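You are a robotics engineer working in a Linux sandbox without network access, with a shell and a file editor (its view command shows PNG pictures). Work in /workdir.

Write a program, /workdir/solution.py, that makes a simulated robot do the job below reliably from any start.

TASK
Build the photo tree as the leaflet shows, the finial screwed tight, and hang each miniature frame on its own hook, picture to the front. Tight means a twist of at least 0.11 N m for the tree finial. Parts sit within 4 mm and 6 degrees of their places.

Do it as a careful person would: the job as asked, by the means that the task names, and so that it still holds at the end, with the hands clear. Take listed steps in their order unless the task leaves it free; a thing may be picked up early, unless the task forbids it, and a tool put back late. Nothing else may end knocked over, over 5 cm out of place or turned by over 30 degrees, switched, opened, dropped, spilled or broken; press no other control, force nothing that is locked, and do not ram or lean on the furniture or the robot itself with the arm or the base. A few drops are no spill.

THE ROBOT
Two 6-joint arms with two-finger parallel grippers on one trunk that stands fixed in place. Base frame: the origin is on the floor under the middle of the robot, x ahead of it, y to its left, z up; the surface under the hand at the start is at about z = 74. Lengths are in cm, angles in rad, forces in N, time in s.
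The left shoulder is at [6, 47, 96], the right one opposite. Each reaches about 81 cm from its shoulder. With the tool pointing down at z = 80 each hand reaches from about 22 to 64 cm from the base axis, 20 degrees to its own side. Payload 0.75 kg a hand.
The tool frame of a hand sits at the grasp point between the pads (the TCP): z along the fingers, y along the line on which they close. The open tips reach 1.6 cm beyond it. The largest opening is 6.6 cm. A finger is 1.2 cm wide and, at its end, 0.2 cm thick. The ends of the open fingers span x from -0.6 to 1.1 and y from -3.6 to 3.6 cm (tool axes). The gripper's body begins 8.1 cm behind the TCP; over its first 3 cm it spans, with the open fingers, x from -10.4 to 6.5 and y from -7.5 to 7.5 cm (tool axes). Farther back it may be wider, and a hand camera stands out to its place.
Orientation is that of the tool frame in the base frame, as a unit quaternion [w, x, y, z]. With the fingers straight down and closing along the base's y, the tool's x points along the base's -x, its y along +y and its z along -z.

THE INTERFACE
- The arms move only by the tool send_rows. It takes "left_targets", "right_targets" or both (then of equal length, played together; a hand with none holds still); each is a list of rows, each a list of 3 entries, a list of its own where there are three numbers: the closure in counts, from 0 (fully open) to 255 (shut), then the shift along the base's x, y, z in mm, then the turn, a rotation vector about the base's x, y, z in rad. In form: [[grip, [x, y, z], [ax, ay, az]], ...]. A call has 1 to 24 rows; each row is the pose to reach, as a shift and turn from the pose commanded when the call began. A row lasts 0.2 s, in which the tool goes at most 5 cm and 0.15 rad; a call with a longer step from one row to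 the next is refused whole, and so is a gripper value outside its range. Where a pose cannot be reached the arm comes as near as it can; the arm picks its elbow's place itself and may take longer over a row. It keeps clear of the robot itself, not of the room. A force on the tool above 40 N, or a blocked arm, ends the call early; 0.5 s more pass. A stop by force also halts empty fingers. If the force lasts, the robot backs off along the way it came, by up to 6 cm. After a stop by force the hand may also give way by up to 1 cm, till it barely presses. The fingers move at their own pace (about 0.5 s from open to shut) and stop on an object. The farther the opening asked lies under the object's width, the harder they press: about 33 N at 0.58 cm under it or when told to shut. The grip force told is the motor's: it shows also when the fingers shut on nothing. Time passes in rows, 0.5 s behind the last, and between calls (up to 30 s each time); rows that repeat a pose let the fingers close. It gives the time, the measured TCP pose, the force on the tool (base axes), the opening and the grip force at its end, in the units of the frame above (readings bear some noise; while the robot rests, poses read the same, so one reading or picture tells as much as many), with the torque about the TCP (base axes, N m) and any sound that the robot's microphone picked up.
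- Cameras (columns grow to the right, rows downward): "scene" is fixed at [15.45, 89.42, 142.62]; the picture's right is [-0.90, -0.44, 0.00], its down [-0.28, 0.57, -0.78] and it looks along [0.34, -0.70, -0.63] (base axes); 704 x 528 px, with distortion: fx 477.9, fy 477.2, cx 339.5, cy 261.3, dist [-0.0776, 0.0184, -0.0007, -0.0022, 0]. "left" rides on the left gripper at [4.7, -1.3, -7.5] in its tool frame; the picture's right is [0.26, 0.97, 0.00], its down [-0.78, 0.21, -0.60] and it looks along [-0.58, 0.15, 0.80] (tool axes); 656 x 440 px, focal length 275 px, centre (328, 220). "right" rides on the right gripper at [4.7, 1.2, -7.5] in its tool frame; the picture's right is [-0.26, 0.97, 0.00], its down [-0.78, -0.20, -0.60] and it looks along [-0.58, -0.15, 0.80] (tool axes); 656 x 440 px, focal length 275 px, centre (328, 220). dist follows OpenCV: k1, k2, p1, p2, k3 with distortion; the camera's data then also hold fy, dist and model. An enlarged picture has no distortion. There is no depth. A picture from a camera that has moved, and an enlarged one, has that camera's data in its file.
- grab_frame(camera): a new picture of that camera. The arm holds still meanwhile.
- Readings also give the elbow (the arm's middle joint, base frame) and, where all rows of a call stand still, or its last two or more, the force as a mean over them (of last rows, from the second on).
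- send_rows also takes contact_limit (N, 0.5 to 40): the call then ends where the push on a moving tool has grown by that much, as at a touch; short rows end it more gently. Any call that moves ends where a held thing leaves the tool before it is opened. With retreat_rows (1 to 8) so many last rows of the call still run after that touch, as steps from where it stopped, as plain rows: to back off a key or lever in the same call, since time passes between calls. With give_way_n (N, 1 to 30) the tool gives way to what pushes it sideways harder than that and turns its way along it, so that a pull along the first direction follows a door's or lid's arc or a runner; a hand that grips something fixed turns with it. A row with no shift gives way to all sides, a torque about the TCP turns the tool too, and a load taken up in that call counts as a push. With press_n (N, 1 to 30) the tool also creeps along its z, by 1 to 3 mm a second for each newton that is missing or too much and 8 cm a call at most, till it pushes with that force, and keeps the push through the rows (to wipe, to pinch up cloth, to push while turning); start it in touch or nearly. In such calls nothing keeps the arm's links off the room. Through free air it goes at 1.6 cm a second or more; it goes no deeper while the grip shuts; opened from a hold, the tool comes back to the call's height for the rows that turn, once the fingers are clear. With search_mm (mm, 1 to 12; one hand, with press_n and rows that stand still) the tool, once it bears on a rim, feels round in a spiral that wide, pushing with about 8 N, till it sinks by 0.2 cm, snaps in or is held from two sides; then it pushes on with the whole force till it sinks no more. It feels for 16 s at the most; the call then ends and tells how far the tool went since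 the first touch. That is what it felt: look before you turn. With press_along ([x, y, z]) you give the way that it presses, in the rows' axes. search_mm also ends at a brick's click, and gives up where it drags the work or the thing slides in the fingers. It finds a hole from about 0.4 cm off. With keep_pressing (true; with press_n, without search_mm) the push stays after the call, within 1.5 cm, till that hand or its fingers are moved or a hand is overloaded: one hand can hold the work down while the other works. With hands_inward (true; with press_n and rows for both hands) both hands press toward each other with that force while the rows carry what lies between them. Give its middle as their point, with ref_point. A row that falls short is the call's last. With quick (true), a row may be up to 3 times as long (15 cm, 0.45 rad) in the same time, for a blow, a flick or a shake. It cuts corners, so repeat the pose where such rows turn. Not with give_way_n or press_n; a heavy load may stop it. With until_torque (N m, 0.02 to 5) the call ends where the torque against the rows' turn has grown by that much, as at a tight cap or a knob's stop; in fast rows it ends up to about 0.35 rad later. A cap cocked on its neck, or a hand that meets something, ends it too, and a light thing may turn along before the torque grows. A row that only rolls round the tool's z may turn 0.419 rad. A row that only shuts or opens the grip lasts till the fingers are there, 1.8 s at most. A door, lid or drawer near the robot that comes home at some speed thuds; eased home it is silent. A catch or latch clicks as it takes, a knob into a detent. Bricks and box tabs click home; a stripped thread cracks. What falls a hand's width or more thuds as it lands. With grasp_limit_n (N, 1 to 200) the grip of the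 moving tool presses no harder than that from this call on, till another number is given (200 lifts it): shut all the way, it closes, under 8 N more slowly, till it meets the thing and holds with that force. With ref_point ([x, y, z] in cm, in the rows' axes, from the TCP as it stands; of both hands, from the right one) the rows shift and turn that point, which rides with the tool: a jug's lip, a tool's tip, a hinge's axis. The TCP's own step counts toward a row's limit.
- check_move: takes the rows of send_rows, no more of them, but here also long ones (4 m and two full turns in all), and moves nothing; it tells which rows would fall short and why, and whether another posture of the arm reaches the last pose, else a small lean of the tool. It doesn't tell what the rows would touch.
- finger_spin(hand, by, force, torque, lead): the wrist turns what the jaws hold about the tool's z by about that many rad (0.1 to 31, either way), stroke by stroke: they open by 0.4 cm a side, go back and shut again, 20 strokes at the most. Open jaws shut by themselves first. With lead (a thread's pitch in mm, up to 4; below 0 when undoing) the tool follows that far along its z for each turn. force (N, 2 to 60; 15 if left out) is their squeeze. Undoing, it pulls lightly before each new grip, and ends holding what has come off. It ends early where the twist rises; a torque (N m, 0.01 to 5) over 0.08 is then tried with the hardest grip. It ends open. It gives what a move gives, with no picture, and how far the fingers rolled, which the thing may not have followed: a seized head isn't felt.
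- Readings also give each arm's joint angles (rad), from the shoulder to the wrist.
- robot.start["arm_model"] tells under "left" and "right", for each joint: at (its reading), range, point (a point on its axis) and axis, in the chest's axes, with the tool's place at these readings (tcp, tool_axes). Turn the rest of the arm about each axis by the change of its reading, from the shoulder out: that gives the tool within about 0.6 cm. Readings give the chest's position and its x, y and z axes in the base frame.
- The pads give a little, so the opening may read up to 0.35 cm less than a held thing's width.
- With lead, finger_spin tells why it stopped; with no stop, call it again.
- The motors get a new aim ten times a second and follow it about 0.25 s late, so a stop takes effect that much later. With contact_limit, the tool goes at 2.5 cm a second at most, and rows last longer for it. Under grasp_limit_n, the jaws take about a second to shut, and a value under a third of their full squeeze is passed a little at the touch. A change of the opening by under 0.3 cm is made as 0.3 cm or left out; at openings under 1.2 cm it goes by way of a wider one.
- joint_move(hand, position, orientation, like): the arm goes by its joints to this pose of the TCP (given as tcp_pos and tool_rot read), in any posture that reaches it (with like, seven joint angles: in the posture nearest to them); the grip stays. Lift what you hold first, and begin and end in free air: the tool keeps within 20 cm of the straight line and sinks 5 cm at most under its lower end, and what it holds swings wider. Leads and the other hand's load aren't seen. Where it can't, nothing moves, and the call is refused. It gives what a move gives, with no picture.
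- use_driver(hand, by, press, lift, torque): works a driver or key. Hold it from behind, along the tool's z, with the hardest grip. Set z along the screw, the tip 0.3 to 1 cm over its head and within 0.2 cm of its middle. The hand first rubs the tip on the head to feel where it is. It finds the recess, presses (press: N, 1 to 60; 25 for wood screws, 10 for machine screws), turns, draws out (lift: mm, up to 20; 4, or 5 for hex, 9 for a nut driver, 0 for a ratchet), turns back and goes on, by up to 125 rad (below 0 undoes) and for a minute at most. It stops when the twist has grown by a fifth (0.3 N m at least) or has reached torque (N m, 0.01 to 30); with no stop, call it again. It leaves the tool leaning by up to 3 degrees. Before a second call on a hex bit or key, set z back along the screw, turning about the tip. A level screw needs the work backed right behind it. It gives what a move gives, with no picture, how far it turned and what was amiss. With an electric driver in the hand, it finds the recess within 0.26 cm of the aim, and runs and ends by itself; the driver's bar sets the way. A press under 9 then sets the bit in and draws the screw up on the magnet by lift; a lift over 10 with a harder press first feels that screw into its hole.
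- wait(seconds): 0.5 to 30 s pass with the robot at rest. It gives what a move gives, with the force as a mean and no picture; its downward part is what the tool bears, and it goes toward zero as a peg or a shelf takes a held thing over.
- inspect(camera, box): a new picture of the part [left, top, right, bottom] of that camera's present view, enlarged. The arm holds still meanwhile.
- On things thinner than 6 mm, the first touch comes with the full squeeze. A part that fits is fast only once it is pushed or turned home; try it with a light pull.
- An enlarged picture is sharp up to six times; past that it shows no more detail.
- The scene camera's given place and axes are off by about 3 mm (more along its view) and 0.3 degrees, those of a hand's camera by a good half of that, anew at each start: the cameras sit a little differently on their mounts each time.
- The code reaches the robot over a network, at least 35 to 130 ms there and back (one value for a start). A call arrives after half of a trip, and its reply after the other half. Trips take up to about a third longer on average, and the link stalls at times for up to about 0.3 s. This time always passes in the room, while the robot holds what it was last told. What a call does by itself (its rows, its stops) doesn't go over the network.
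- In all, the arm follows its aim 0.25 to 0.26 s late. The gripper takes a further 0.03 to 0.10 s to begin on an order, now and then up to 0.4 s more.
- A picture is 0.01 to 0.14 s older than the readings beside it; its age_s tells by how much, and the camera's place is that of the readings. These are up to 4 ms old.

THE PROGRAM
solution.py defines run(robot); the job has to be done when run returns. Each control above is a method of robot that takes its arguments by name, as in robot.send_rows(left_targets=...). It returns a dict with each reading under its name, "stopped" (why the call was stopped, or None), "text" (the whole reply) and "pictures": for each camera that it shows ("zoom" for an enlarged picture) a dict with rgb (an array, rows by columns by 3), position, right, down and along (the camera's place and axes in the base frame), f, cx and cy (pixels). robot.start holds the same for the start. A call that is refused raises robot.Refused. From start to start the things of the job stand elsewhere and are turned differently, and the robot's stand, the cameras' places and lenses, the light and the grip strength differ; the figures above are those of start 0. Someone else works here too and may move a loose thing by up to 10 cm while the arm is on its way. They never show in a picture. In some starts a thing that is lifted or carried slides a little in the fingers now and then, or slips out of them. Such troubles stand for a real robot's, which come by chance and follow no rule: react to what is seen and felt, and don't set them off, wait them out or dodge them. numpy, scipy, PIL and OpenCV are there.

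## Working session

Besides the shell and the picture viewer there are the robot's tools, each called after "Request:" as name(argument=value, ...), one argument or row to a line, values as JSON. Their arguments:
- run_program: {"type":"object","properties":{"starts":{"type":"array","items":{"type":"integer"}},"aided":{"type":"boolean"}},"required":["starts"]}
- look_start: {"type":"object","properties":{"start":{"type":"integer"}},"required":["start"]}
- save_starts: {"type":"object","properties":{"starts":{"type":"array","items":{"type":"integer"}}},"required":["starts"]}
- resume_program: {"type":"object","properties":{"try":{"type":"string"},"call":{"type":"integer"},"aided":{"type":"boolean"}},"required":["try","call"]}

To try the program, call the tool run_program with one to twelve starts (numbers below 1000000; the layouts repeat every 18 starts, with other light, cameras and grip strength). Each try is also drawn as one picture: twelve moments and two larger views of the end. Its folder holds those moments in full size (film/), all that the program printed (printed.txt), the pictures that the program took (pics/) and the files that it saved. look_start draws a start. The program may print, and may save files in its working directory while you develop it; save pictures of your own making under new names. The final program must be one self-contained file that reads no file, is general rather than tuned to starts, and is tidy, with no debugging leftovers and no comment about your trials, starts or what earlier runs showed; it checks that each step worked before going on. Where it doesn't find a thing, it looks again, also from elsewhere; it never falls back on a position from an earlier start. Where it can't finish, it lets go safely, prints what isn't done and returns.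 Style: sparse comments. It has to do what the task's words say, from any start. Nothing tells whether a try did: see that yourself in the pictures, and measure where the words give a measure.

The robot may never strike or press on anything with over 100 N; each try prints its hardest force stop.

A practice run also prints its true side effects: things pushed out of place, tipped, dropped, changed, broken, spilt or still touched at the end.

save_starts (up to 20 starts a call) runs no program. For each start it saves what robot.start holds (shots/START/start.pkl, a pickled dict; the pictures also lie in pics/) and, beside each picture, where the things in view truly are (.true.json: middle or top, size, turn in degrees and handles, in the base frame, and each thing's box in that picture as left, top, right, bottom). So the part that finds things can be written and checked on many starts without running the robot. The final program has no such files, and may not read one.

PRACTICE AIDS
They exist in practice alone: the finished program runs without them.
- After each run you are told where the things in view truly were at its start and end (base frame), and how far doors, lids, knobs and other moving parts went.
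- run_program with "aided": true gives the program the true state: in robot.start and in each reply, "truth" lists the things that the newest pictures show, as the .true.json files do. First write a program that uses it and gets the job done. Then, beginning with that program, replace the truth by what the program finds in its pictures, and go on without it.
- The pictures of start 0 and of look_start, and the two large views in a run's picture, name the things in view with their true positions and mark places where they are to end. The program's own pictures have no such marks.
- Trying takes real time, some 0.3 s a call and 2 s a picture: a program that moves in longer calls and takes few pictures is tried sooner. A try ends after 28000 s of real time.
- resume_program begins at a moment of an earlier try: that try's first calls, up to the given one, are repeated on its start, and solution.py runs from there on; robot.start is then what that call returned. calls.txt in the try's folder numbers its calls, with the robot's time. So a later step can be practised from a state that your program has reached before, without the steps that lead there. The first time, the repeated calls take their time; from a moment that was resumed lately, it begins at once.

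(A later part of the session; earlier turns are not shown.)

```bash
cd /workdir && cat src/a_geom.py src/c_parts.py; cat dev/replay.py dev/z_debug.py dev/make.py
```

```text
"""Builds the photo tree with two soft arms, guided by fitting part models to camera edges."""
import contextlib
import itertools
from functools import cached_property, lru_cache

import cv2
import numpy as np
from scipy.linalg import block_diag
from scipy.optimize import linear_sum_assignment, lsq_linear
from scipy.spatial import ConvexHull, cKDTree
from scipy.spatial.distance import cdist
from scipy.spatial.transform import Rotation

# Lengths are in cm. Poses are 4x4 matrices. A part's own axes: x right, y back, z up.
TABLE = 74.0
X, Y, Z = np.eye(3)
NEXT = np.array([1, 2, 0])
DEG = np.pi / 180
RANDOM = np.random.default_rng(0)


class Trouble(Exception):
    """A step did not work."""


class Stopped(Trouble):
    """The robot ended a move early."""


class Missing(Trouble):
    """A thing is not where it was thought to be."""


class Unseen(Trouble):
    """A search for a thing has failed."""


# ---------------------------------------------------------------- geometry

def rot(v):
    return cv2.Rodrigues(np.asarray(v, float))[0]


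def rotvec(R):
    return Rotation.from_matrix(R[:3, :3]).as_rotvec()


def pose(p=(0, 0, 0), R=None):
    T = np.eye(4)
    T[:3, 3] = p
    if R is not None:
        T[:3, :3] = R[:3, :3]
    return T


def shift(x=0.0, y=0.0, z=0.0):
    return pose((x, y, z))


def turn(axis, degrees):
    return pose(R=rot(np.asarray(axis) * degrees * DEG))


def inv(T):
    return pose(-T[:3, :3].T @ T[:3, 3], T[:3, :3].T)


def apply(T, P):
    return np.asarray(P, float) @ T[:3, :3].T + T[:3, 3]


def norm(v):
    return np.sqrt(np.square(v).sum(-1))


def cross(a, b):
    a, b = np.asarray(a), np.asarray(b)
    return (a * b.take(NEXT, -1) - a.take(NEXT, -1) * b).take(NEXT, -1)


def unit(v):
    return v / (norm(v)[..., None] + 1e-12)


def gap(A, B):
    """Shift and turn, in base axes, that lead from pose B to pose A."""
    return np.r_[A[:3, 3] - B[:3, 3], rotvec(A[:3, :3] @ B[:3, :3].T)]


def nudged(T, d):
    return pose(T[:3, 3] + d[:3], rot(d[3:]) @ T[:3, :3])


def skew(v):
    return np.array([[0, -v[2], v[1]], [v[2], 0, -v[0]], [-v[1], v[0], 0]])


def adjoint(T):
    A = np.zeros((6, 6))
    A[:3, :3] = A[3:, 3:] = T[:3, :3]
    A[:3, 3:] = skew(T[:3, 3]) @ T[:3, :3]
    return A


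def yaw_of(T):
    return np.arctan2(T[1, 0], T[0, 0]) / DEG


def tilt_of(T):
    return np.arccos(np.clip(T[2, 2], -1, 1)) / DEG


def wrap(degrees, period=360.0):
    return (degrees + period / 2) % period - period / 2


def levelled(T):
    return pose(T[:3, 3]) @ turn(Z, yaw_of(T))


def plumb(T, pivot):
    """The pose T, levelled about a point of its own if one is given."""
    return T if pivot is None else levelled(T @ pose(pivot)) @ pose(-pivot)


def pointing(p, z, y=None):
    """A pose at p whose z axis runs along z, and whose y axis is as near to y as it can be."""
    z = unit(np.asarray(z, float))
    x = unit(cross(np.eye(3)[abs(z).argmin()] if y is None else y, z))
    return pose(p, np.c_[x, cross(z, x), z])


def grid(*axes):
    return np.array(list(itertools.product(*axes)), float)


# ---------------------------------------------------------------- the kit and the hands

KNOTS = {"long": ((4.11, 0.82), (11.23, 2.38), (14.0, 2.6)),
         "middle": ((3.08, 0.8), (7.76, 2.38), (9.5, 2.6)),
         "short": ((2.09, 0.73), (4.24, 2.38), (5.0, 2.6))}
TRUNK_TOP, HUB_TOP, FOOT_TOP, BOARD_TOP, BAIL_TOP = 6.3, 1.2, 2.0, 0.6, 7.85
SLOT_Y, SLOT_DEPTH = -4.2, 0.8
TRUNK_SPOTS = {"lower trunk": (9.5, 3.5), "upper trunk": (9.5, 10.5), "threaded trunk": (9.5, -3.5)}
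SEATS = {"long": (-10, 0), "middle": (-4, 4), "short": (2, 8.5)}
HOLDERS = grid((1.05, 9.57), (-8.33, 0, 8.33))[:, ::-1]
PLATE_SPOT = (0, -7.5)
# From the leaflet: each frame's branch and side (-1 is left, seen from the front).
HOOKS = {"red": ("long", -1), "blue": ("long", 1), "green": ("middle", -1), "yellow": ("middle", 1),
         "white": ("short", -1), "purple": ("short", 1)}
# What each piece of the stem goes onto, at what height, and how deep.
STACK = {"lower trunk": ("foot", FOOT_TOP, 1.6), "long": ("lower trunk", TRUNK_TOP, 2.8),
         "upper trunk": ("lower trunk", TRUNK_TOP + HUB_TOP, 1.6), "middle": ("upper trunk", TRUNK_TOP, 2.8),
         "threaded trunk": ("upper trunk", TRUNK_TOP + HUB_TOP, 1.6), "short": ("threaded trunk", TRUNK_TOP, 2.2)}
ORDER = [*STACK, "plate", "finial", *HOOKS]


def tenon(z0, z1):
    square = grid((-1, 1), (-1, 1))
    rings = ((0.45, z0), (0.45, z1 - 0.2), (0.31, z1))
    return Solid(np.vstack([np.c_[square * r, np.full(4, z)] for r, z in rings]), "brass")


def trunk_model(threaded):
    wood = [drum(0, 2.0, 1.094, 1.093, "bark", ends=(True, False)),
            drum(2.0, 3.9, 1.093, 0.978, "bark", ends=(False, False)),
            drum(3.9, TRUNK_TOP, 0.978, 1.086, "bark", ends=(False, True))]
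    stud = [tenon(TRUNK_TOP, 7.47), drum(7.47, 8.47, 0.29, 0.29, "steel", 16, (False, True))]
    return Model(wood + (stud if threaded else [tenon(TRUNK_TOP, 9.1)]), rectangle(0.98, 0.98, 0 * Z, -Z))


def branch_model(knots):
    solids = [box((2.19, 2.19, HUB_TOP), Z * HUB_TOP / 2, "iron")]
    for side in (-1, 1):
        x, z = side * knots[-1][0], knots[-1][1]
        solids += wire([(side * 0.9, 0, 0.6)] + [(side * a, 0, b) for a, b in knots], 0.345, "iron")
        solids += wire([(x, 0, z), (x, -2.2, z), (x, -2.6, z + 0.5)], 0.19, "brass")
        leaf = [(side * (0.39 * abs(x) + a), y, b) for a, b in ((0.85, 1.4), (0.95, 2.3), (2.45, 3.3), (1.9, 1.7)) for y in (0.1, 0.3)]
        solids.append(Solid(leaf, "green", drawn=False))
    return Model(solids, rectangle(0.98, 0.98, Z * HUB_TOP) + rectangle(0.98, 0.98, 0 * Z, -Z))


def frame_model(colour):
    bail = [(-0.8, 0, 5.8), (-1.0, 0, 6.87), (0, 0, BAIL_TOP), (1.0, 0, 6.87), (0.8, 0, 5.8)]
    return Model([box((5.2, 0.92, 5.8), Z * 2.9, colour)] + wire(bail, 0.11, "brass"),
                 [edge for face in (Y, -Y) for edge in rectangle(4.03, 4.65, 0.46 * face + 2.9 * Z, face)])


def board_model(depth, blocks):
    solids = [box(size, (x, y, BOARD_TOP + size[2] / 2), "wood") for size, (x, y) in blocks]
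    return Model([box((25, depth, BOARD_TOP), Z * BOARD_TOP / 2, "wood")] + solids, spacing=0.7)


FOOT = Model([lathe(((6.99, 0), (6.99, 1.86), (6.85, FOOT_TOP)), "marble", 72), tenon(FOOT_TOP, 3.6)],
             rectangle(6.12, 0.48, np.array([0, SLOT_Y, FOOT_TOP])))
FINIAL = Model([drum(0, 1.11, 0.8, 0.8, "brass", ends=(True, False)), drum(2.95, 3.0, 0.76, 0.7, "brass", ends=(False, True)),
                lathe(((0.8, 1.11), (1.29, 1.49), (1.29, 2.54), (0.7, 3.0)), "brass", 32)], spacing=0.3)
PLATE = Model([box((6.0, 0.36, 2.8), Z * 1.4, "brass")])
PLAIN_TRUNK, THREADED_TRUNK = trunk_model(False), trunk_model(True)
BRANCHES = {name: branch_model(knots) for name, knots in KNOTS.items()}
FRAMES = {colour: frame_model(colour) for colour in HOOKS}
BRANCH_BOARD = board_model(31, [((1.55, 1.55, 1.2), at) for at in SEATS.values()])
FRAME_BOARD = board_model(24, [((6.4, 2.2, 0.97), at) for at in HOLDERS] + [((7.2, 1.6, 0.8), PLATE_SPOT)])

FINGER = np.array([[.81, 0, 1.65], [-.17, 0, 1.62], [.81, .19, 1.65], [-.17, .19, 1.62],
                   [2.3, .52, -4], [-2.6, .67, -5], [1.92, 2.72, -4], [-2.6, 3.0, -5]])
KNUCKLE = np.array([[x, y, z] for y in (0.6, 2.9) for x, z in (
    (2.0, -3.9), (2.7, -4.3), (3.0, -5.0), (2.8, -5.7), (2.0, -8.1), (-3.6, -8.1), (-3.0, -4.6))])
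PINCH = np.array([0.32, 0.0, 1.15])
OPEN, HAND_EYE = 6.59, np.array([4.7, 0, -7.5])
PALM = [box((6.6, 15.0, 3.0), (0.2, 0, -9.6), "hand", drawn=False),
        box((7.0, 7.0, 8.0), (0, 0, -14.5), "hand", drawn=False),
        box((8.4, 5.2, 6.0), (-6.2, 0, -11.1), "hand", drawn=False)]


@lru_cache(maxsize=None)
def finger_model(opening):
    return Model([Solid((shape + Y * opening / 2) * (1, side, 1), "hand", creases=False, drawn=shape is FINGER)
                  for side in (-1, 1) for shape in (FINGER, KNUCKLE)], spacing=0.8)


@lru_cache(maxsize=None)
def palm_model(side):
    return Model(PALM + [box((3.2, 2.4, 2.6), (5.0, -1.35 * side, -8.2), "hand", drawn=False)], spacing=1.2)


LINK = Model([drum(-4, 36, 4.5, 4.5, "hand", 8, drawn=False)])
ELBOW = Model([drum(-6, 6, 7.3, 7.3, "hand", 10, drawn=False)])
PLATFORM = Model([box((45.6, 126, 23.6), (-4.9, 0, 71.8), "hand", drawn=False)])
TABLE_TOP = Model([box((122, 74, 14), (0, 37, -7), "table", drawn=False)])
# The space behind the frame board, where the leaflet leans, from the middle of the table's front edge.
LEAFLET = Model([Solid(np.array([(x, y, z) for x in (-6, 61) for y, z in ((39, 0), (74, 0), (50, 28), (74, 28))]),
                       "mark", drawn=False)])


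# replay.py RUN SNAP END : feed the logged readings and pictures to the filter, from a snapshot on
import sys,types; sys.path.insert(0,'/workdir/dev')
from make import *
from show import pictures
exec(build())
def shot_of(log,files,base,c):
    (name,s),=log[c-base-1][2]['pictures'].items() if len(log[c-base-1][2]['pictures'])==1 else [(None,None)]
    s=dict(s); s['rgb']=np.array(Image.open(files[c]).convert('RGB')); return s
def overlay(pic,S,text):
    im=np.ascontiguousarray((255*(pic.rgb/max(np.percentile(pic.rgb,99.5),60)).clip(0,1)**0.7).astype(np.uint8))
    for t,s in S.items():
        for v,k in zip(np.round(pic.project(apply(t.T,s.P))[0]).astype(int),s.match): cv2.circle(im,(int(v[0]),int(v[1])),1,(0,255,0) if k>0.4 else (255,0,255),-1)
    cv2.putText(im,text,(3,14),0,0.45,(255,255,0),1); return im
def replay(run,a,b,hook=lambda job,c:0):
    job=_load(snapshot(f'{run}:{a}'),types.SimpleNamespace()); files,fits=pictures(run); _,log=loadlog(run)
    base=pickle.load(open(rundir(run)+'/fits.pkl','rb'))[0]; ims={}; moved=True
    for c in range(a+1,b+1):
        name,k,r=log[c-base-1]; hook(job,c)
        if name in('send_rows','joint_move'):
            arm=job.left if 'left_targets' in k or k.get('hand')=='left' else job.right
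            q=arm.q; arm.read(r); arm.shaken(norm((arm.q-q)*LEVER)); moved=True
        elif c in files:
            eye={'scene':job.scene,'left':job.left.camera,'right':job.right.camera}[k['camera']]
            for arm in job.arms:
                if arm.held and moved: arm.held.loosen(SLIDE,PINCH)
            moved=False; s=shot_of(log,files,base,c); lens=job.lens(eye)
            if eye.parent: eye.parent.refine(camera_pose(s)@inv(eye.parent.mount),4)
            pic=Picture(s,eye,lens.blockers); S=fit(job.belief,pic,job.things,job.things)
            held=[arm.held for arm in job.arms if arm.held]
            print(c,eye.name,{t.name[:4]:round(float(x.match.mean()),2) for t,x in S.items()},[np.round(np.r_[t.local[:3,3],rotvec(t.local)/DEG],2) for t in held])
            ims[c]=overlay(pic,S,str(c))
    return job,ims
if __name__=='__main__':
    job,ims=replay(sys.argv[1],int(sys.argv[2]),int(sys.argv[3])); sheet(list(ims.values())[-9:],cols=3,sc=0.75)


import pickle as _pk, traceback as _tb, time as _time, io as _io, zlib as _z, base64 as _b64
_LOG, _NOTES, _FITS, _SNAPS = [], [], {}, {}
_BASE, _SNAP, _VERBOSE, _PICS = 0, None, False, [0]
def note(*a):
    s = f"[{_BASE + len(_LOG)}] " + " ".join(str(x) for x in a)
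    _NOTES.append(s)
    if _VERBOSE: print(s)
def mm(d): return np.round(np.asarray(d) / spread(0.1, 0.1, 1, 1), 1)
np.set_printoptions(precision=2, suppress=True, linewidth=200)
def LAYOUT(robot): return robot.start["_layout"] if "_layout" in robot.start else _LAYOUT
def _named():
    out = {}
    for k, v in globals().items():
        if isinstance(v, Model) or (isinstance(v, type) and v.__module__ == Model.__module__): out[k] = v
        if k in ("BRANCHES", "FRAMES"): out.update({k + n: m for n, m in v.items()})
    return out
def _dump(job):
    ids = {id(v): k for k, v in _named().items()}; ids[id(job.robot)] = "robot"
    class P(_pk.Pickler):
        def persistent_id(s, o): return ids.get(id(o)) or ("none" if isinstance(o, (Model, Picture)) else None)
    for a in job.arms: a.reply = {k: v for k, v in a.reply.items() if k != "pictures"}
    f = _io.BytesIO(); P(f).dump(job); return _z.compress(f.getvalue())
def _load(data, robot):
    names = dict(_named(), robot=robot, none=None)
    class U(_pk.Unpickler):
        def persistent_load(s, k): return names[k]
    return U(_io.BytesIO(_z.decompress(data))).load()
def snap(job, label=""):
    _SNAPS[_BASE + len(_LOG)] = _dump(job); note("SNAP", label)
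class _Enough(BaseException): pass
def _trouble(job, error):
    where = " < ".join(f"{f.name}:{f.lineno}" for f in _tb.extract_tb(error.__traceback__)[::-1][:5])
    name = getattr(error.args[0] if error.args else None, "name", "")
    note("TROUBLE", repr(error)[:200], name, where)
    print("TROUBLE", _BASE + len(_LOG), job.done[-1:], name or repr(error)[:70], "" if isinstance(error, Trouble) else where)
class _Rec:
    def __init__(s, r): s._r = r; s.start = r.start; s.Refused = r.Refused
    def __getattr__(s, name):
        f = getattr(s._r, name)
        def call(**k):
            if len(_LOG) > 1900 or sum("nowhere" in l for l in _NOTES[-400:]) > 0: raise _Enough("enough")
            out = f(**k)
            d = dict(out)
            if d.get("pictures"):
                _PICS[0] += 1
                for c in d["pictures"].values(): c["call"] = _BASE + len(_LOG) + 1; c["index"] = _PICS[0]
                d["pictures"] = {n: {a: b for a, b in c.items() if a != "rgb"} for n, c in d["pictures"].items()}
            _LOG.append((name, k, d))
            return out
        return call
_fit = fit
def fit(belief, picture, *a, **k):
    S = _fit(belief, picture, *a, **k)
    _FITS[_BASE + len(_LOG)] = (_PICS[0], picture.eye.name, [(t.name, picture.project(apply(t.T, s.P))[0].astype(np.float32), s.match.astype(np.float16)) for t, s in S.items()])
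    return S
def _script(job): job.build()
_run = run
def run(robot):
    t = _time.time()
    try:
        if _SNAP: _script(_load(_b64.b64decode(_SNAP), _Rec(robot)))
        else: _run(_Rec(robot))
    except (Exception, _Enough):
        _e = " < ".join(f"{f.name}:{f.lineno}" for f in _tb.extract_tb(__import__("sys").exc_info()[2])[::-1][:6]) + " " + _tb.format_exc().splitlines()[-1][:200]; note("CRASH", _e); print("CRASH", _e)
    finally:
        _pk.dump((robot.start, _LOG), open("log.pkl", "wb"))
        _pk.dump((_BASE, _FITS, _SNAPS), open("fits.pkl", "wb"))
        open("notes.txt", "w").write("\n".join(_NOTES) + "\n")
        print("calls", len(_LOG), "wall", round(_time.time() - t), "cpu", round(_time.process_time()))
Thing.pivot = Berth.pivot = None
Thing.tumbled = False
Grasp.firm = True
_load0 = _load
def _load(data, robot):
    job = _load0(data, robot)
    for t in job.things + job.lost: t.__dict__.setdefault("failed", [])
    return job
Job.touch_ups = 0
# make.py [layout] [RUN:CALL] [extra.py]
import sys,base64; sys.path.insert(0,'/workdir/dev')
from common import *
def truth(s):
    out={}
    for k in (s,s+18):
        for f in glob.glob(f'/workdir/shots/{k}/pics/*.true.json'):
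            for t in json.load(open(f))['things']: out.setdefault(t['name'],{a:t[a] for a in('centre','yaw','tilt')})
    if 'miniature board' not in out:
        spots=dict(zip(("purple", "red", "green", "blue", "yellow", "white"),[(x,y) for y in (1.05,9.57) for x in (-8.33,0,8.33)]))
        n=next(n for n in spots if n+' miniature frame' in out); t=out[n+' miniature frame']; a=np.radians(t['yaw']); x,y=spots[n]
        out['miniature board']=dict(centre=[float(t['centre'][0]-x*np.cos(a)+y*np.sin(a)),float(t['centre'][1]-x*np.sin(a)-y*np.cos(a)),74.8],yaw=t['yaw'],tilt=0)
    return out
def build(extra=''):
    return source()+open('/workdir/dev/z_debug.py').read()+extra
def snapshot(spec):
    run,call=spec.split(':'); return pickle.load(open(rundir(run)+'/fits.pkl','rb'))[2][int(call)]
if __name__=='__main__':
    extra=''
    for f in sys.argv[1:]:
        if f.isdigit(): L=int(f); extra+=f'\n_LAYOUT={L}\nTRUTH={{{L}:{truth(L)!r}}}\n'
        if ':' in f: extra+=f'\n_BASE={f.split(":")[1]}\n_SNAP={base64.b64encode(snapshot(f))!r}\n'
        if f.endswith('.py'): extra+=open(f).read()
    open('/workdir/solution.py','w').write(build(extra))
```

```bash
cd /workdir && cat src/b_models.py | head -40; cat dev/common.py; cat dev/ed.py; ls runs | tail -30; ls shots/3 shots/3/pics
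```

```text
# ---------------------------------------------------------------- shapes

# Mean and spread of each stuff's brightness, redness and yellowness, taking the table as neutral.
STUFFS = {"mark": (-1.0, 0, 0, 0.6, 0.3, 0.3), "table": (-0.1, 0, 0, 0.3, 0.03, 0.04), "wood": (-0.42, 0.15, 0.25, 0.3, 0.04, 0.065),
          "marble": (0.1, -0.02, -0.11, 0.3, 0.03, 0.04), "bark": (-1.0, 0.28, 0.35, 0.22, 0.06, 0.08),
          "iron": (-1.05, -0.01, -0.02, 0.28, 0.07, 0.1), "brass": (-0.55, 0.23, 0.58, 0.3, 0.08, 0.16),
          "steel": (-0.4, -0.03, -0.12, 0.3, 0.04, 0.06), "hand": (-1.3, 0, -0.05, 0.4, 0.07, 0.1),
          "red": (-0.72, 0.75, 0.47, 0.3, 0.18, 0.12), "blue": (-0.69, -0.18, -0.67, 0.3, 0.1, 0.2),
          "green": (-0.73, -0.41, 0.19, 0.3, 0.15, 0.08), "yellow": (-0.48, 0.21, 0.71, 0.3, 0.05, 0.15),
          "white": (-0.05, -0.01, -0.08, 0.3, 0.03, 0.045), "purple": (-0.56, 0.25, -0.35, 0.3, 0.06, 0.15)}
VIEWS = np.array([(np.sqrt(1 - z * z) * np.cos(2.4 * i), np.sqrt(1 - z * z) * np.sin(2.4 * i), z)
                  for i, z in enumerate(np.linspace(-0.995, 0.995, 240))])


class Solid:
    """A convex piece. Edges of faces whose normal is in `seams` are joints, not outlines."""

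    def __init__(self, points, stuff, seams=(), creases=True, drawn=True):
        hull = ConvexHull(points)
        self.points, self.stuff = hull.points[hull.vertices], stuff
        self.triangles = hull.points[hull.simplices]
        self.planes = hull.equations[np.unique(hull.equations.round(4), axis=0, return_index=True)[1]]
        self.edges = []
        normals = hull.equations[:, :3]
        for i, k in itertools.product(range(len(normals) if drawn else 0), range(3)):
            j = hull.neighbors[i, k]
            bend = normals[i] @ normals[j]
            if j > i and bend < 0.9999 and all(max(normals[i] @ s, normals[j] @ s) < 0.999 for s in seams):
                a, b = hull.points[np.delete(hull.simplices[i], k)]
                self.edges.append(np.r_[a, b, normals[i], normals[j], creases and bend < 0.85])

    def surface(self, spacing):
        out = []
        for corners in self.triangles:
            n = int(norm(corners - np.roll(corners, 1, 0)).max() / spacing) + 1
            ij = np.array(np.triu_indices(n + 1)).T
            out.append(np.c_[ij[:, 0], ij[:, 1] - ij[:, 0], n - ij[:, 1]] / n @ corners)
        P = np.vstack([self.points] + out)
        return P[np.unique(np.floor(P / spacing), axis=0, return_index=True)[1]]

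import sys,pickle,glob,json,os
import numpy as np
from PIL import Image, ImageDraw
np.set_printoptions(precision=3, suppress=True, linewidth=200)
def source(upto='z'):
    return ''.join(open(f).read() for f in sorted(glob.glob('/workdir/src/*.py')) if os.path.basename(f)[0]<=upto)
def rundir(run): return sorted(glob.glob(f'/workdir/runs/{run}*'))[0]
def loadlog(run): return pickle.load(open(rundir(run)+'/log.pkl','rb'))
def bright(a): return (255*(np.clip(a,0,255)/255.)**0.7).astype(np.uint8)
def sheet(ims,cols=3,sc=1.0,out='/tmp/m.png',labels=None):
    ims=[Image.fromarray(i) for i in ims]
    W=int(max(i.width for i in ims)*sc);H=int(max(i.height for i in ims)*sc)
    m=Image.new('RGB',(W*min(cols,len(ims)),H*((len(ims)+cols-1)//cols)))
    for k,i in enumerate(ims):
        if sc!=1: i=i.resize((int(i.width*sc),int(i.height*sc)),Image.LANCZOS)
        if labels: ImageDraw.Draw(i).text((3,3),str(labels[k]),fill=(255,255,0))
        m.paste(i,((k%cols)*W,(k//cols)*H))
    m.save(out)
def sub(path, a, b, n=1):
    path = path if '/' in path else __import__('glob').glob('/workdir/src/' + path + '_*')[0]
    s = open(path).read(); assert a in s, (path, a[:80]); open(path, 'w').write(s.replace(a, b, n))
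def cut(path, a, b, new):
    """replace from the start of a up to the start of b"""
    path = path if '/' in path else __import__('glob').glob('/workdir/src/' + path + '_*')[0]
    s = open(path).read(); i = s.index(a); j = s.index(b, i + 1) if b else len(s); open(path, 'w').write(s[:i] + new + s[j:])
042_start39
042_start40
042_start41
042_start42
042_start44
042_start45
042_start47
042_start48
042_start50
043_start43
043_start46
043_start49
043_start51
043_start52
043_start53
043_start57
043_start66
043_start68
044_start53
045_start49
046_start54
046_start55
046_start56
046_start58
046_start64
046_start67
046_start69
046_start70
046_start71
046_start75
shots/3:
pics
start.pkl

shots/3/pics:
000_left.json
000_left.png
000_left.true.json
000_right.json
000_right.png
000_right.true.json
000_scene.json
000_scene.png
000_scene.true.json
```

```bash
cd /workdir && cat src/j_job.py
```

```text
# ---------------------------------------------------------------- handling

STROKE = 4.2
BAIL = Z * BAIL_TOP
STEADY = {"trunk": [0, 0, 90], "branch": [0, 0, 0, 61, -113], "finial": [0, 90], "frame": [0, -90, 90], "plate": [0, -90, 90]}
HANGING = np.array([0.1, 0.4, 0.05, 0.5 * DEG, 0.5 * DEG, 4 * DEG])
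SLIDE = np.array([0.25, 0.01, 0.25, 0.2 * DEG, 3 * DEG, 0.2 * DEG])


def close_to(thing, point, radius):
    """The points of a thing's surface near a point of its own, in base axes."""
    cloud = thing.model.cloud if thing.model else point[None]
    return apply(thing.T, cloud[norm(cloud - point) < radius])


class Handler(Finder):
    """Takes parts and sets them down, watching them as it does."""

    def watch(self, arm, points, needed, wide=True, sure=0.0):
        """Measure from where the arm is: the whole view, then the region round the points from both cameras."""
        if arm.held:
            arm.held.loosen(SLIDE, PINCH)
        for doubt in (0.6, 2, 0):
            views = [self.look(arm.camera)] if wide else []
            views.append(self.look(arm.camera, points))
            if self.lens(self.scene).shows(points).mean() > 0.3:
                views.append(self.look(self.scene, points))
            marks = {thing: [view[thing].match.mean() for view in views if thing in view and len(view[thing].P) > 14] for thing in needed}
            weak, wide = [thing for thing, mark in marks.items() if mark and (min(mark) < 0.35 or max(mark) < sure)], True
            if not weak:
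                break
            note("WEAK", [(t.name, np.round(marks[t], 2)) for t in weak])  #D
            if doubt and set(weak) & set(self.tree()):
                self.follow_tree(arm.camera)
            for thing in weak:
                if thing is arm.held:
                    thing.loosen(doubt * (3 * SLIDE + spread(0, 0, 4, 4)), PINCH)
                else:
                    self.unsettle(thing, doubt)
        for thing in weak:
            if max(marks[thing]) < max(sure, 0.5) or (np.mean(marks[thing]) < 0.42 and thing not in self.tree()):
                raise Missing(thing)
        return {thing: min(mark, default=9) for thing, mark in marks.items()}  #D

    def unsettle(self, thing, amount):
        """Allow that a thing has moved: within its play if it is in the tree, else with what it stands on."""
        if thing in self.tree():
            self.stir(1.2 * amount, 3 * amount)
            thing.loosen(amount * spread(0.1, 0.15, 1, 3))
        elif thing.kind in ("board", "foot"):
            thing.loosen(amount * spread(0.5, 0, 0, 3))
        else:
            thing.loosen(amount * spread(0.6, 0.15, 2, 6))
            if thing.parent in (self.branch_board, self.frame_board):
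                self.unsettle(thing.parent, amount / 2)

    def tree(self):
        """The parts that the foot carries."""
        things = [self.foot]
        for thing in things:
            things += [t for t in self.things if t.parent is thing]
        return things[1:]

    def covered(self, thing):
        """Whether it is a piece of the stem with the next one on top of it."""
        return any(thing is self.parts[a] and self.parts[b] in self.tree() for a, b in zip(STACK, [*STACK, "finial"][1:]))

    def stir(self, lean, spin):
        """The pieces of the stem have play, and may have moved within it. Those of the trunk tend to tip together."""
        together = np.zeros((len(self.belief.cov), 2))
        for thing in self.tree():
            if thing.name in STACK:
                thing.loosen(spread(0.005, 0.01 * lean, 0.5 * lean, spin))
                together[thing.at][3:] = thing.base[:2, :3].T * lean * DEG * (thing.kind == "trunk")
            elif thing.kind == "frame":
                thing.loosen(spread(0.02, 0, lean, spin), apply(thing.local, BAIL))
        self.belief.cov += together @ together.T

    def assume_upright(self):
        for thing in self.tree():
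            if thing.name in STACK:
                thing.put(thing.parent, shift(z=STACK[thing.name][1]) @ turn(Z, yaw_of(thing.local)), spread(0.03, 0.03, 0.3, 1))
            elif thing.kind == "frame" and thing.berth:
                thing.put(thing.parent, thing.berth.seat, HANGING, thing.pivot)

    def twists(self):
        return wrap(np.array([yaw_of(self.parts[name].T) for name in KNOTS]) - yaw_of(self.foot.T))

    def follow_tree(self, eye=None):
        """A frame's weight can tip the stem over to the end of its play, or back. The jolt can shift the frames."""
        tree = self.tree()
        frames = [thing for thing in tree if thing.kind == "frame"]
        for afresh in (False, True, True):
            if afresh:
                self.assume_upright()
            self.stir(1.6, 1.5)
            for frame in frames:
                frame.loosen(HANGING)
            pictures = [self.shoot(self.scene, np.vstack([outline_of(thing) for thing in tree])), eye and self.shoot(eye)]
            views = [fit(self.belief, picture, targets, self.things)
                     for targets in ([t for t in self.things if t not in frames], frames) for picture in pictures if picture]
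            marks = [s.match.mean() for view in views for t, s in view.items() if t in tree and len(s.P) > 20]
            note("tree", np.round((inv(self.foot.T) @ self.parts["finial"].T)[:2, 3], 2), self.twists(), np.round(sorted(marks)[:3], 2))  #D
            if min(marks, default=1) > 0.35:
                return

    def grip(self, arm, part, grasp, way, back=BACK_OFF, squeeze=200):
        """Close the hand on a part where it rests; `way` are the poses it is to have afterwards."""
        self.park(self.other(arm))
        self.travel(arm, backed(part.T @ grasp.T, back), [T @ grasp.T for T in [part.T, *way]], grasp.wide)
        self.unsettle(part, 0.4)
        for ahead, within, tries in ((2.4, 0.2, 2), (0, 0.12, 6)):
            before = apply(part.T @ grasp.T, PINCH)
            match = self.watch(arm, close_to(part, apply(grasp.T, PINCH), 4.5), [part])
            note("confirm", part.name, f"{match.get(part, 0):.2f}", np.round(10 * (apply(part.T @ grasp.T, PINCH) - before), 1))  #D
            if norm(apply(part.T @ grasp.T, PINCH) - before) > 0.8:
                raise Trouble(f"the {part.name} has moved")
            arm.settle(backed(part.T @ grasp.T, ahead), within, tries=tries)
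        miss = gap(arm.T, part.T @ grasp.T)  #D
        arm.jaws(0, grasp_limit_n=squeeze)
        note("gripped", part.name, arm.opening, grasp.width, mm(miss))  #D
        if not max(grasp.width - 0.4, grasp.width / 3) < arm.opening < grasp.width + 0.3:
            part.failed.append(grasp.T)
            self.let_go(arm, grasp.wide, back)
            raise Missing(part)

    def hold(self, arm, part, grasp, berth):
        self.grip(arm, part, grasp, berth.way, berth.back)
        part.pass_to(arm, spread(0.1, 0.1, 1.5, 1.5) * (1 if grasp.firm else 2))
        arm.held, arm.grasp = part, grasp

    def take(self, arm, part, grasp, berth):
        self.hold(arm, part, grasp, berth)
        if berth.kind == "hook":
            self.unhook(arm, berth)
        else:
            arm.line(pose(berth.owner.T[:3, :3] @ berth.shifts[0]) @ arm.T, 0.8)
            if berth.owner in (self.branch_board, self.frame_board):
                self.unsettle(berth.owner, 0.2)
        local = part.local  #D
        match = self.watch(arm, outline_of(part), [part]).get(part, 0)
        note("in hand", part.name, f"{match:.2f}", mm(gap(part.local, local)))  #D
        if part.tumbled:
            self.read_face(part, self.shoot(arm.camera, outline_of(part)))

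    def unhook(self, arm, berth):
        lift, out = berth.shifts
        for _ in range(4):
            arm.settle(self.tool_for(arm, berth, lift), 0.2, apply(arm.held.local, BAIL), 2)
            self.follow_tree(arm.camera)
            self.measure(arm, berth, BAIL, False)
            if self.offset(arm, berth, BAIL)[2] > 0.75:
                break
        arm.line(self.tool_for(arm, berth, out), 0.8)

    def let_go(self, arm, opening, back=BACK_OFF):
        arm.held = None
        arm.jaws(opening)
        arm.line(backed(arm.T, back))

    def leave(self, arm, berth, sigma):
        part = arm.held
        self.place(part, berth.owner, berth.seat, sigma, berth)
        self.let_go(arm, arm.grasp.wide, berth.back)
        if berth.kind == "hook":
            self.follow_tree(arm.camera)
        match = self.watch(arm, outline_of(part), [part], sure=0.62).get(part, 0)
        note("left", part.name, f"{match:.2f}", mm(gap(part.local, berth.seat)))  #D

    def tool_for(self, arm, berth, d):
        """The tool pose that holds the part shifted by d from its seat."""
        return berth.base @ pose(d) @ berth.seat @ inv(arm.held.local)

    def approach(self, arm, berth):
        seated = self.tool_for(arm, berth, 0 * Z)
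        self.travel(arm, self.tool_for(arm, berth, berth.shifts[-1]), [seated, backed(seated, berth.back)])

    def offset(self, arm, berth, point=0 * Z):
        return gap(inv(berth.base) @ arm.held.T @ pose(point), berth.seat @ pose(point))

    def measure(self, arm, berth, point, wide=True):
        """Look at a point of the held part and at the place where it is to go."""
        part, local = arm.held, arm.held.local
        points = np.vstack([close_to(part, point, 3.3), close_to(berth.owner, apply(berth.seat, point), 3.3)])
        branches = [thing for thing in self.tree() if thing.parent is berth.owner and thing.kind == "branch"]
        match = self.watch(arm, points, [part, berth.owner, *branches], wide)
        note("measure", f"{match.get(part, 0):.2f} {match.get(berth.owner, 0):.2f}", mm(self.offset(arm, berth)), "slid", mm(gap(part.local, local)), f"doubt {part.doubt(berth.owner, point):.3f}")  #D

    def sink(self, arm, berth, aside, step=0.4):
        """Lower the part toward its seat till it stops."""
        stalls, height = 0, self.offset(arm, berth)[2]
        while stalls < 2 and height > -0.3:
            before = height
            arm.line(self.tool_for(arm, berth, aside + Z * (height - step)), 0.4, touching=True)
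            height = self.offset(arm, berth)[2]
            stalls = stalls + 1 + (height < 0.15) if before - height < 0.1 else 0
            note("  down", mm(self.offset(arm, berth)), arm.reply[arm.name + "_wrist_force"])  #D

    def coax(self, arm, berth, entry):
        """Nudge a flat part across its slot till the lower corner drops in, then along it to the end, and straighten it."""
        origin, along = arm.held.local[:3, 3], berth.seat[:3, 0]
        for _ in range(7):
            self.unsettle(berth.owner, 0.15)
            self.measure(arm, berth, 0 * Z, False)
            miss = self.offset(arm, entry)[:3]
            if miss[2] > 0.42:
                arm.urge(-0.25 * np.sign(miss[1]) * berth.base[:3, 1], origin)
            elif miss @ along < 0.2:
                arm.urge(0.3 * berth.T[:3, 0], origin)
            else:
                self.sink(arm, entry, 0.35 * along)
                return self.sink(arm, berth, 0.05 * along)

    def insert(self, arm, berth):
        """Slide the held part down onto a tenon or into a slot. If it catches, try a little to each side."""
        origin, entry = arm.held.local[:3, 3], berth
        if arm.held.kind in ("plate", "frame"):
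            # A flat part goes in by one corner, and the end of the slot then lines it up.
            entry = peg(berth.owner, shift(z=berth.depth - 0.24) @ berth.seat @ shift(x=-0.25) @ turn(Y, 6), 0.55)
        self.approach(arm, berth)
        self.measure(arm, berth, 0 * Z)
        for aside in 0.07 * np.array([0 * X, 0 * X, -Y, Y, X, -X, 0 * X]):
            arm.settle(self.tool_for(arm, entry, Z * (entry.depth + 0.45)), 0.15, origin, 3)
            self.measure(arm, berth, 0 * Z, False)
            arm.settle(self.tool_for(arm, entry, aside + Z * (entry.depth + 0.15)), 0.06, origin, 8, (1, 1, 2.5))
            note("ready", mm(self.offset(arm, entry)))  #D
            self.sink(arm, entry, aside)
            if entry is not berth:
                self.coax(arm, berth, entry)
            self.stir(0.6, 0.5)
            self.measure(arm, berth, 0 * Z, berth.owner in self.tree())
            miss = self.offset(arm, berth)[:3]
            if -0.35 < miss[2] < max(0.2, berth.depth - 0.9) and norm(miss[:2]) < 0.5:
                return
            arm.line(self.tool_for(arm, berth, miss * (1, 1, 0) + Z * (entry.depth + 0.7)), 0.8)
            if berth.owner in self.tree():
                self.follow_tree(arm.camera)
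        raise Trouble(f"the {arm.held.name} does not go in")

    def hang(self, arm, berth):
        (lift, out), stages = berth.shifts, []
        if norm(self.offset(arm, berth, BAIL)[:3]) > 1.6:
            self.approach(arm, berth)
            stages = [(out + Y * 0.9, 0.15), (lift, 0.2)]
        self.stir(0.7, 1)
        self.measure(arm, berth, BAIL - Z)
        for d, within in stages + [(Z * 0.15, 0.15)]:
            for _ in range(3):
                arm.settle(self.tool_for(arm, berth, d), within, apply(arm.held.local, BAIL), 4)
                self.stir(0.3, 0.3)
                self.measure(arm, berth, BAIL - Z, False)
                miss = abs(self.offset(arm, berth, BAIL)[:3] - d)
                if (miss < (0.4, 0.7, 0.45)).all():
                    break
            else:
                raise Trouble(f"the {arm.held.name} frame misses its hook")

    def lay(self, arm, berth):
        self.approach(arm, berth)
        self.measure(arm, berth, 0 * Z)
        arm.settle(self.tool_for(arm, berth, Z * 0.5), 0.2, arm.held.local[:3, 3], 3)
        self.sink(arm, berth, 0 * Z)

    def set_down(self, arm, berth):
        how, doubt = {"hook": (self.hang, HANGING),
                      "table": (self.lay, spread(0.3, 0.1, 2, 4))}.get(berth.kind, (self.insert, spread(0.05, 0.15, 1.5, 3)))
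        try:
            how(arm, berth)
        except Trouble:
            if arm.holds() and norm(self.offset(arm, berth)[:3]) < norm(berth.shifts[-1]) - 0.5:
                start = self.offset(arm, berth)[:3] * (1, 1, 0)
                for d in berth.shifts:
                    arm.line(self.tool_for(arm, berth, start + d), 0.8)
            raise
        self.leave(arm, berth, doubt)


# ---------------------------------------------------------------- the job

def in_way(model, T, sweep, margin):
    return any(FOOT.clearance(apply(inv(at) @ T, model.cloud), margin) < margin for at in sweep)


class Job(Handler):
    def __init__(self, robot):
        super().__init__(robot)
        self.surveyed, self.site, self.done, self.touch_ups = False, None, [], 0

    def plan(self, part, goals, stops, patience=3):
        """Plan straight to a goal, or else by way of other hooks or places on the table, which are kept in `stops`."""
        holder = next((arm for arm in self.arms if arm.held is part), None)
        start = None if holder else self.berth_of(part)
        planner = Planner(self, part, holder)
< truncated lines 294-416 >
... goals, [], 0) if part.kind in ("frame", "plate") else Planner(self, part).plan(goals[0], goals[:1])
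            whole += found[-1] * (1.5 if name == "plate" else 0.5) if found else 15 if name in HOOKS else 60
            whole += 8 * len(self.obstacles(part, goals[0])) if name in HOOKS else 0
            if name == "finial":
                whole += min(1.5 * self.spinner(goals[0].T)[0], 100)
                whole += 20 * (not Planner(self, part).plan(self.berth_of(part), [self.berth_of(part)]))
            for thing, parent, local in kept:
                thing.parent, thing.local = parent, local
            if whole > bound:
                break
        return whole

    def choose_site(self):
        """Where the foot should stand so that both arms reach what they have to."""
        room = Room(self, self.left, [t for t in self.things if t.kind != "board"])
        best, least, front = self.foot.T, np.inf, max(self.table.T[0, 3] + 7.2, 36.5)
        for x, reach, yaw in grid(front + np.array([1.5, 0, 3]), (50, 49, 51, 47.7, 52, 46.5), (20, 25)):
            y = self.left.shoulder[1] - np.sqrt(max(reach ** 2 - (x - self.left.shoulder[0]) ** 2, 0))
            site = pose((x, y, TABLE)) @ turn(Z, yaw - 90)
            if room.to_things(FOOT, site, 1) > 0.7:
                cost = self.rehearse(site, least - yaw / 5) + yaw / 5
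                note("site", x, y, yaw, f"{cost:.1f}")  #D
                if cost < least:
                    best, least = site, cost
        return best

    def spinner(self, T):
        """Cost, arm and grasp for turning a finial at this pose: upright, the wrist wound back for a stroke."""
        options = []
        for arm in self.arms:
            grasp = Grasp(Z * 2.0, X, -Z, 0, 2.56, 0, 0.9, pinch=Z * 0.7)
            wound = np.nan_to_num(arm.angles(T @ grasp.T)[0, 5]) * arm.side - STROKE / 2
            grasp.T = grasp.T @ turn(Z, wound / DEG)
            options.append((arm.strain(np.array([T @ grasp.T @ shift(z=-back) for back in (0, 2.6)])).max(0)[0], arm, grasp))
        return min(options, key=lambda option: option[0])

    def stroke(self, arm, steps):
        """Turn the gripped finial by one stroke of the wrist. Tells whether it came tight."""
        twists = [0, 0]
        for _ in range(steps):
            arm.roll(STROKE / steps, 0.1 / steps)
            twists.append(arm.twist())
            if twists[-1] > 0.26 or min(twists[-3:]) > 0.17:
                note("tight", np.round(twists[2:], 2))  #D
                return True
        note("stroke", np.round(twists[2:], 2), arm.opening)  #D
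        return False

    def screw(self):
        finial = self.parts["finial"]
        _, arm, grasp = self.spinner(finial.T)
        self.grip(arm, finial, grasp, [], 2.6, squeeze=24)
        try:
            for _ in range(16):
                wound = arm.q[5]
                if self.stroke(arm, 3 if finial.local[2, 3] > TRUNK_TOP + HUB_TOP + 0.2 else 15):
                    snap(self, "tight")  #D
                    arm.roll(-0.5)
                    return self.untwist(arm)
                arm.jaws(grasp.wide)
                arm.roll((arm.q[5] - wound) * arm.side)
                finial.nudge(np.r_[0, 0, -0.07 * (finial.local[2, 3] > TRUNK_TOP + HUB_TOP), 0, 0, 0])
                finial.loosen(spread(0.02, 0.06, 0.3, 0))
                self.stir(0.2, 1.5)
                self.watch(arm, close_to(finial, 0 * Z, 3.3), [finial], False)
                note("finial at", np.round(finial.local[:3, 3] - Z * 7.5, 2), mm(gap(arm.T, finial.T @ grasp.T)), self.twists())  #D
                arm.settle(finial.T @ grasp.T, 0.12)
                arm.jaws(0)
            raise Trouble("the finial does not come tight")
        finally:
            self.let_go(arm, grasp.wide + 0.7, 2.6)

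    def untwist(self, arm):
        """Tightening winds up the play in the stem. Turn the branches square with the foot, the lowest first."""
        def measured(spin):
            self.stir(0.2, spin)
            self.look(self.scene, np.vstack([outline_of(self.parts[name]) for name in KNOTS]))
            self.look(arm.camera)
            note("twists", self.twists(), arm.twist())  #D
            return self.twists()

        twists = measured(3)
        for level, (within, lead) in enumerate(((2, 1), (2, 1), (1.2, 0))):
            for _ in range(7):
                angle = np.clip(twists[level] + lead * np.sign(twists[level]), twists[-1] - 13, twists[-1] + 13)
                if abs(twists[level]) < within or abs(angle) < 1:
                    break
                arm.roll(angle * DEG)
                for name in ("upper trunk", "threaded trunk"):
                    self.parts[name].nudge(np.r_[0, 0, 0, 0, 0, -angle * DEG / 2])
                twists = measured(0.5 + abs(angle) / 4)

    def drag(self, goal):
        """Slide the foot by its tenon toward the goal. It is too heavy to lift."""
        foot, d = self.foot, gap(goal, self.foot.T)
        start, *stops = [Berth("table", self.table, inv(self.table.T) @ nudged(foot.T, d * share), [0 * Z], 15 * (1 - share))
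                         for share in (0, 1, 0.8, 0.6, 0.4, 0.2)]
        planner = Planner(self, foot)
        for _, grasp in planner.options:
            grasp.cost -= abs(unit(d[:3]) @ (foot.T @ grasp.T)[:3, 1])
        found = planner.plan(start, stops)
        if not found:
            raise Trouble("the foot is out of reach")
        arm, grasp, goal = *found[:2], found[2].T
        if not grasp.firm:
            goal = nudged(foot.T, d * (0.35, 0.35, 0, 0, 0, 0))
        self.grip(arm, foot, grasp, [goal], squeeze=200 if grasp.firm else 14)
        foot.pass_to(arm, spread(0.1, 0.01, 0.1, 1))
        try:
            for _ in range(3):
                d = gap(goal, foot.T) * (1, 1, 1, 0, 0, 1)
                if norm(d[:2]) > 0.4 or abs(d[5]) > 3 * DEG:
                    arm.line(nudged(foot.T, d) @ inv(foot.local), 0.8, touching=True)
                    note("drag", mm(gap(foot.T, goal)), arm.reply[arm.name + "_wrist_force"], arm.opening)  #D
            arm.slack_off()
        finally:
            foot.put(None, pose(np.r_[foot.T[:2, 3], TABLE], levelled(foot.T)), np.zeros(6))
            self.let_go(arm, grasp.wide)
            self.lose(foot)
        if not self.pin_down(foot, foot.T, []):
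            raise Missing(foot)
        note("foot", mm(gap(foot.T, goal)))  #D

    def place_foot(self):
        self.site = self.choose_site() if self.site is None else self.site
        for _ in range(7):
            goal, d = self.site, gap(self.site, self.foot.T)
            if norm(d[:2]) < 0.8 and abs(d[5]) < 4 * DEG:
                return
            if norm(d[:2]) < 9 * abs(d[5]):
                # The grip can turn the foot only while it slides, so it goes out and back.
                room, half = Room(self, self.left, [self.foot]), goal @ turn(Z, -d[5] / DEG / 2)
                goal = max((pose(way * 6 * abs(d[5])) @ half for way in around(Z, X, 45) if way[0] > -0.1),
                           key=lambda T: room.to_things(FOOT, T, 1))
                d = gap(goal, self.foot.T)
            sweep = [nudged(self.foot.T, d * share) for share in np.linspace(0.1, 1, 10)]
            for part in [t for t in self.things if t.parent is None and t.kind not in ("board", "foot")]:
                if in_way(part.model, part.T, sweep, 0.8):
                    self.put_by(part, sweep)
            self.drag(goal)

    def seated(self, name):
        part, point = self.parts[name], pose(BAIL if name in HOOKS else 0 * Z)
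        room = {"frame": (0.5, 1.3, 0.5, 20, 20, 35), "finial": (0.4, 0.4, 0.8, 12, 12, 360)}.get(part.kind, (0.3, 0.3, 0.3, 6, 6, 10))
        return part in self.things and any(
            part.parent is goal.owner and (abs(gap(part.local @ point, goal.seat @ point)) < room * spread(1, 1, 1, 1)).all()
            for goal in self.goals_for(name))

    def square_up(self):
        """Take the tree by its finial and set the stem upright, the branches square with the foot."""
        finial = self.parts["finial"]
        _, arm, grasp = self.spinner(finial.T)
        self.grip(arm, finial, grasp, [], 2.6, squeeze=24)
        try:
            tool = inv(finial.T) @ arm.T
            self.assume_upright()
            arm.settle(finial.T @ tool, 0.15, tries=3, touching=True)
            self.untwist(arm)
        finally:
            self.let_go(arm, grasp.wide + 0.7, 2.6)
        self.follow_tree(arm.camera)

    def straighten(self, name):
        """If a frame hangs askew or off the middle of its hook, set it right there. Tells whether it was touched."""
        frame, goal = self.parts[name], self.goals_for(name)[0]
        miss = gap(frame.local, goal.seat)
        found = (abs(miss[1]) > 0.35 or abs(miss[5]) > 5 * DEG) and Planner(self, frame).plan(self.berth_of(frame), [goal])
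        if found:
            note("straighten", name, mm(miss), found[0].name, found[-1])  #D
            self.done.remove(name)
            self.hold(found[0], frame, found[1], goal)
            self.set_down(found[0], goal)
        return bool(found)

    def inspect(self):
        """Look the finished tree over from two sides. Tells whether it stands as it should."""
        self.review()
        self.look(self.gaze(apply(self.foot.T, 16 * Z), 28) or self.scene)
        for arm in self.arms:
            self.park(arm)
        self.look(self.scene, np.vstack([outline_of(thing) for thing in self.tree()]))
        snap(self, "inspected")  #D
        self.done = [name for name in self.done if name not in HOOKS or self.seated(name)]
        top = inv(self.foot.T) @ self.parts["finial"].T
        note("FINAL", np.round(top[:2, 3], 2), self.twists(), [mm(gap(self.parts[n].local, self.goals_for(n)[0].seat))[[1, 5]].round().tolist() for n in HOOKS], len(self.done))  #D
        if norm(top[:2, 3]) > 0.3 or abs(self.twists()).max() > 3.5:
            self.square_up()
            return False
        if not set(ORDER) <= set(self.done):
            return False
        self.touch_ups += 1
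        return self.touch_ups > 2 or not any([self.straighten(name) for name in HOOKS])

    def mount(self, name):
        part = self.parts[name]
        if not self.seated(name):
            for other in self.obstacles(part, self.goals_for(name)[0]) if name in HOOKS else ():
                self.put_by(other)
            self.set_down(*self.bring(part, self.goals_for(name)))
        if not self.seated(name):
            raise Trouble(f"the {name} does not sit right")
        if name == "finial":
            snap(self, "on stud")  #D
            self.screw()

    def relocate(self, thing):
        """Find a thing again, first near its last place."""
        note("RELOCATE", thing.name)  #D
        centre = apply(thing.T, thing.model.centre)
        berths = self.homes(thing) + [thing.berth] * bool(thing.berth)
        if thing.name in ORDER and all(name in self.done for name in ORDER[:min(ORDER.index(thing.name), len(STACK))]):
            hooks = [b for b in self.hooks() if thing.kind == "frame"]
            berths += [Berth(b.kind, b.owner, shift(y=y) @ b.seat, b.shifts, pivot=b.pivot) for b in hooks for y in (-0.8, 0, 0.8)]
            berths += self.goals_for(thing.name)
        near = [apply(berth.T, thing.model.centre) for berth in berths]
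        self.locate(thing, [np.vstack([patch(centre, 13)] + [p for p in near if norm((p - centre)[:2]) < 13])], berths)
        if thing.name in self.done and (thing is self.foot and not self.tree() or thing is not self.foot and not self.seated(thing.name)):
            self.done.remove(thing.name)

    def review(self):
        """Look over the whole workplace and find what is no longer where it was."""
        for thing in self.things:
            if thing.parent not in self.arms:
                self.unsettle(thing, 0.15)
        if self.tree():
            self.follow_tree()
        amiss = []
        for group in ([t for t in self.things if t.T[1, 3] * side > -8] for side in (1, -1)):
            seen = self.look(self.scene, np.vstack([outline_of(t) for t in group]), 2)
            amiss += [t for t in group if t in seen and len(seen[t].P) > 12 and seen[t].match.mean() < 0.3 and t.parent not in self.arms]
            note("review", {t.name[:5]: f"{s.match.mean():.2f}" for t, s in seen.items() if s.match.mean() < 0.5})  #D
        for thing in sorted(set(amiss), key=lambda t: (t.kind not in ("board", "foot"), -t.T[2, 3])):
            seen = self.look(self.scene, outline_of(thing), 2)
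            if thing in seen and seen[thing].match.mean() < 0.35 and not self.covered(thing):
                self.relocate(thing)

    def recover(self, trouble):
        """Get the hands free and learn how things stand."""
        for arm in self.arms:
            if arm.held and not arm.holds():
                part, arm.held = arm.held, None
                self.place(part, None, part.T, np.zeros(6))
                self.lose(part)
            if not arm.held and Room(self, arm).freedom(arm.true_angles(arm.q), arm.opening) < 1:
                self.let_go(arm, min(arm.opening + 0.6, OPEN), 3)
        if isinstance(trouble, Missing) and trouble.args[0].parent not in self.arms and not self.covered(trouble.args[0]):
            self.lose(trouble.args[0])
        for arm in self.arms:
            if isinstance(trouble, Unseen):
                self.put_by(arm.held)
            self.park(arm)
        self.review()
        for thing in list(self.lost):
            self.relocate(thing)

    def work(self):
        """Go through the steps that are still to do."""
        for name in ["foot", *ORDER]:
            if name not in self.done:
                snap(self, name)  #D
                self.place_foot() if name == "foot" else self.mount(name)
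                self.done.append(name)
        for arm in self.arms:
            self.park(arm)

    def give_up(self):
        for arm in self.arms:
                self.put_by(arm.held)
                if arm.held:
                    self.let_go(arm, OPEN, 2)
                self.park(arm)
        print("Not done:", ", ".join(name for name in ORDER if name not in self.done) or "the tree does not stand square")

    def build(self):
        trouble, setbacks = None, []
        while setbacks.count(len(self.done)) < 9 and len(setbacks) < 50:
            try:
                if not self.surveyed:
                    self.survey()
                elif trouble:
                    self.recover(trouble)
                self.surveyed, trouble = True, None
                self.work()
                if self.inspect():
                    return
            except Exception as error:
                trouble = error
                _trouble(self, error)  #D
                snap(self, "trouble")  #D
            setbacks.append(len(self.done))
        self.give_up()


def run(robot):
    Job(robot).build()
```

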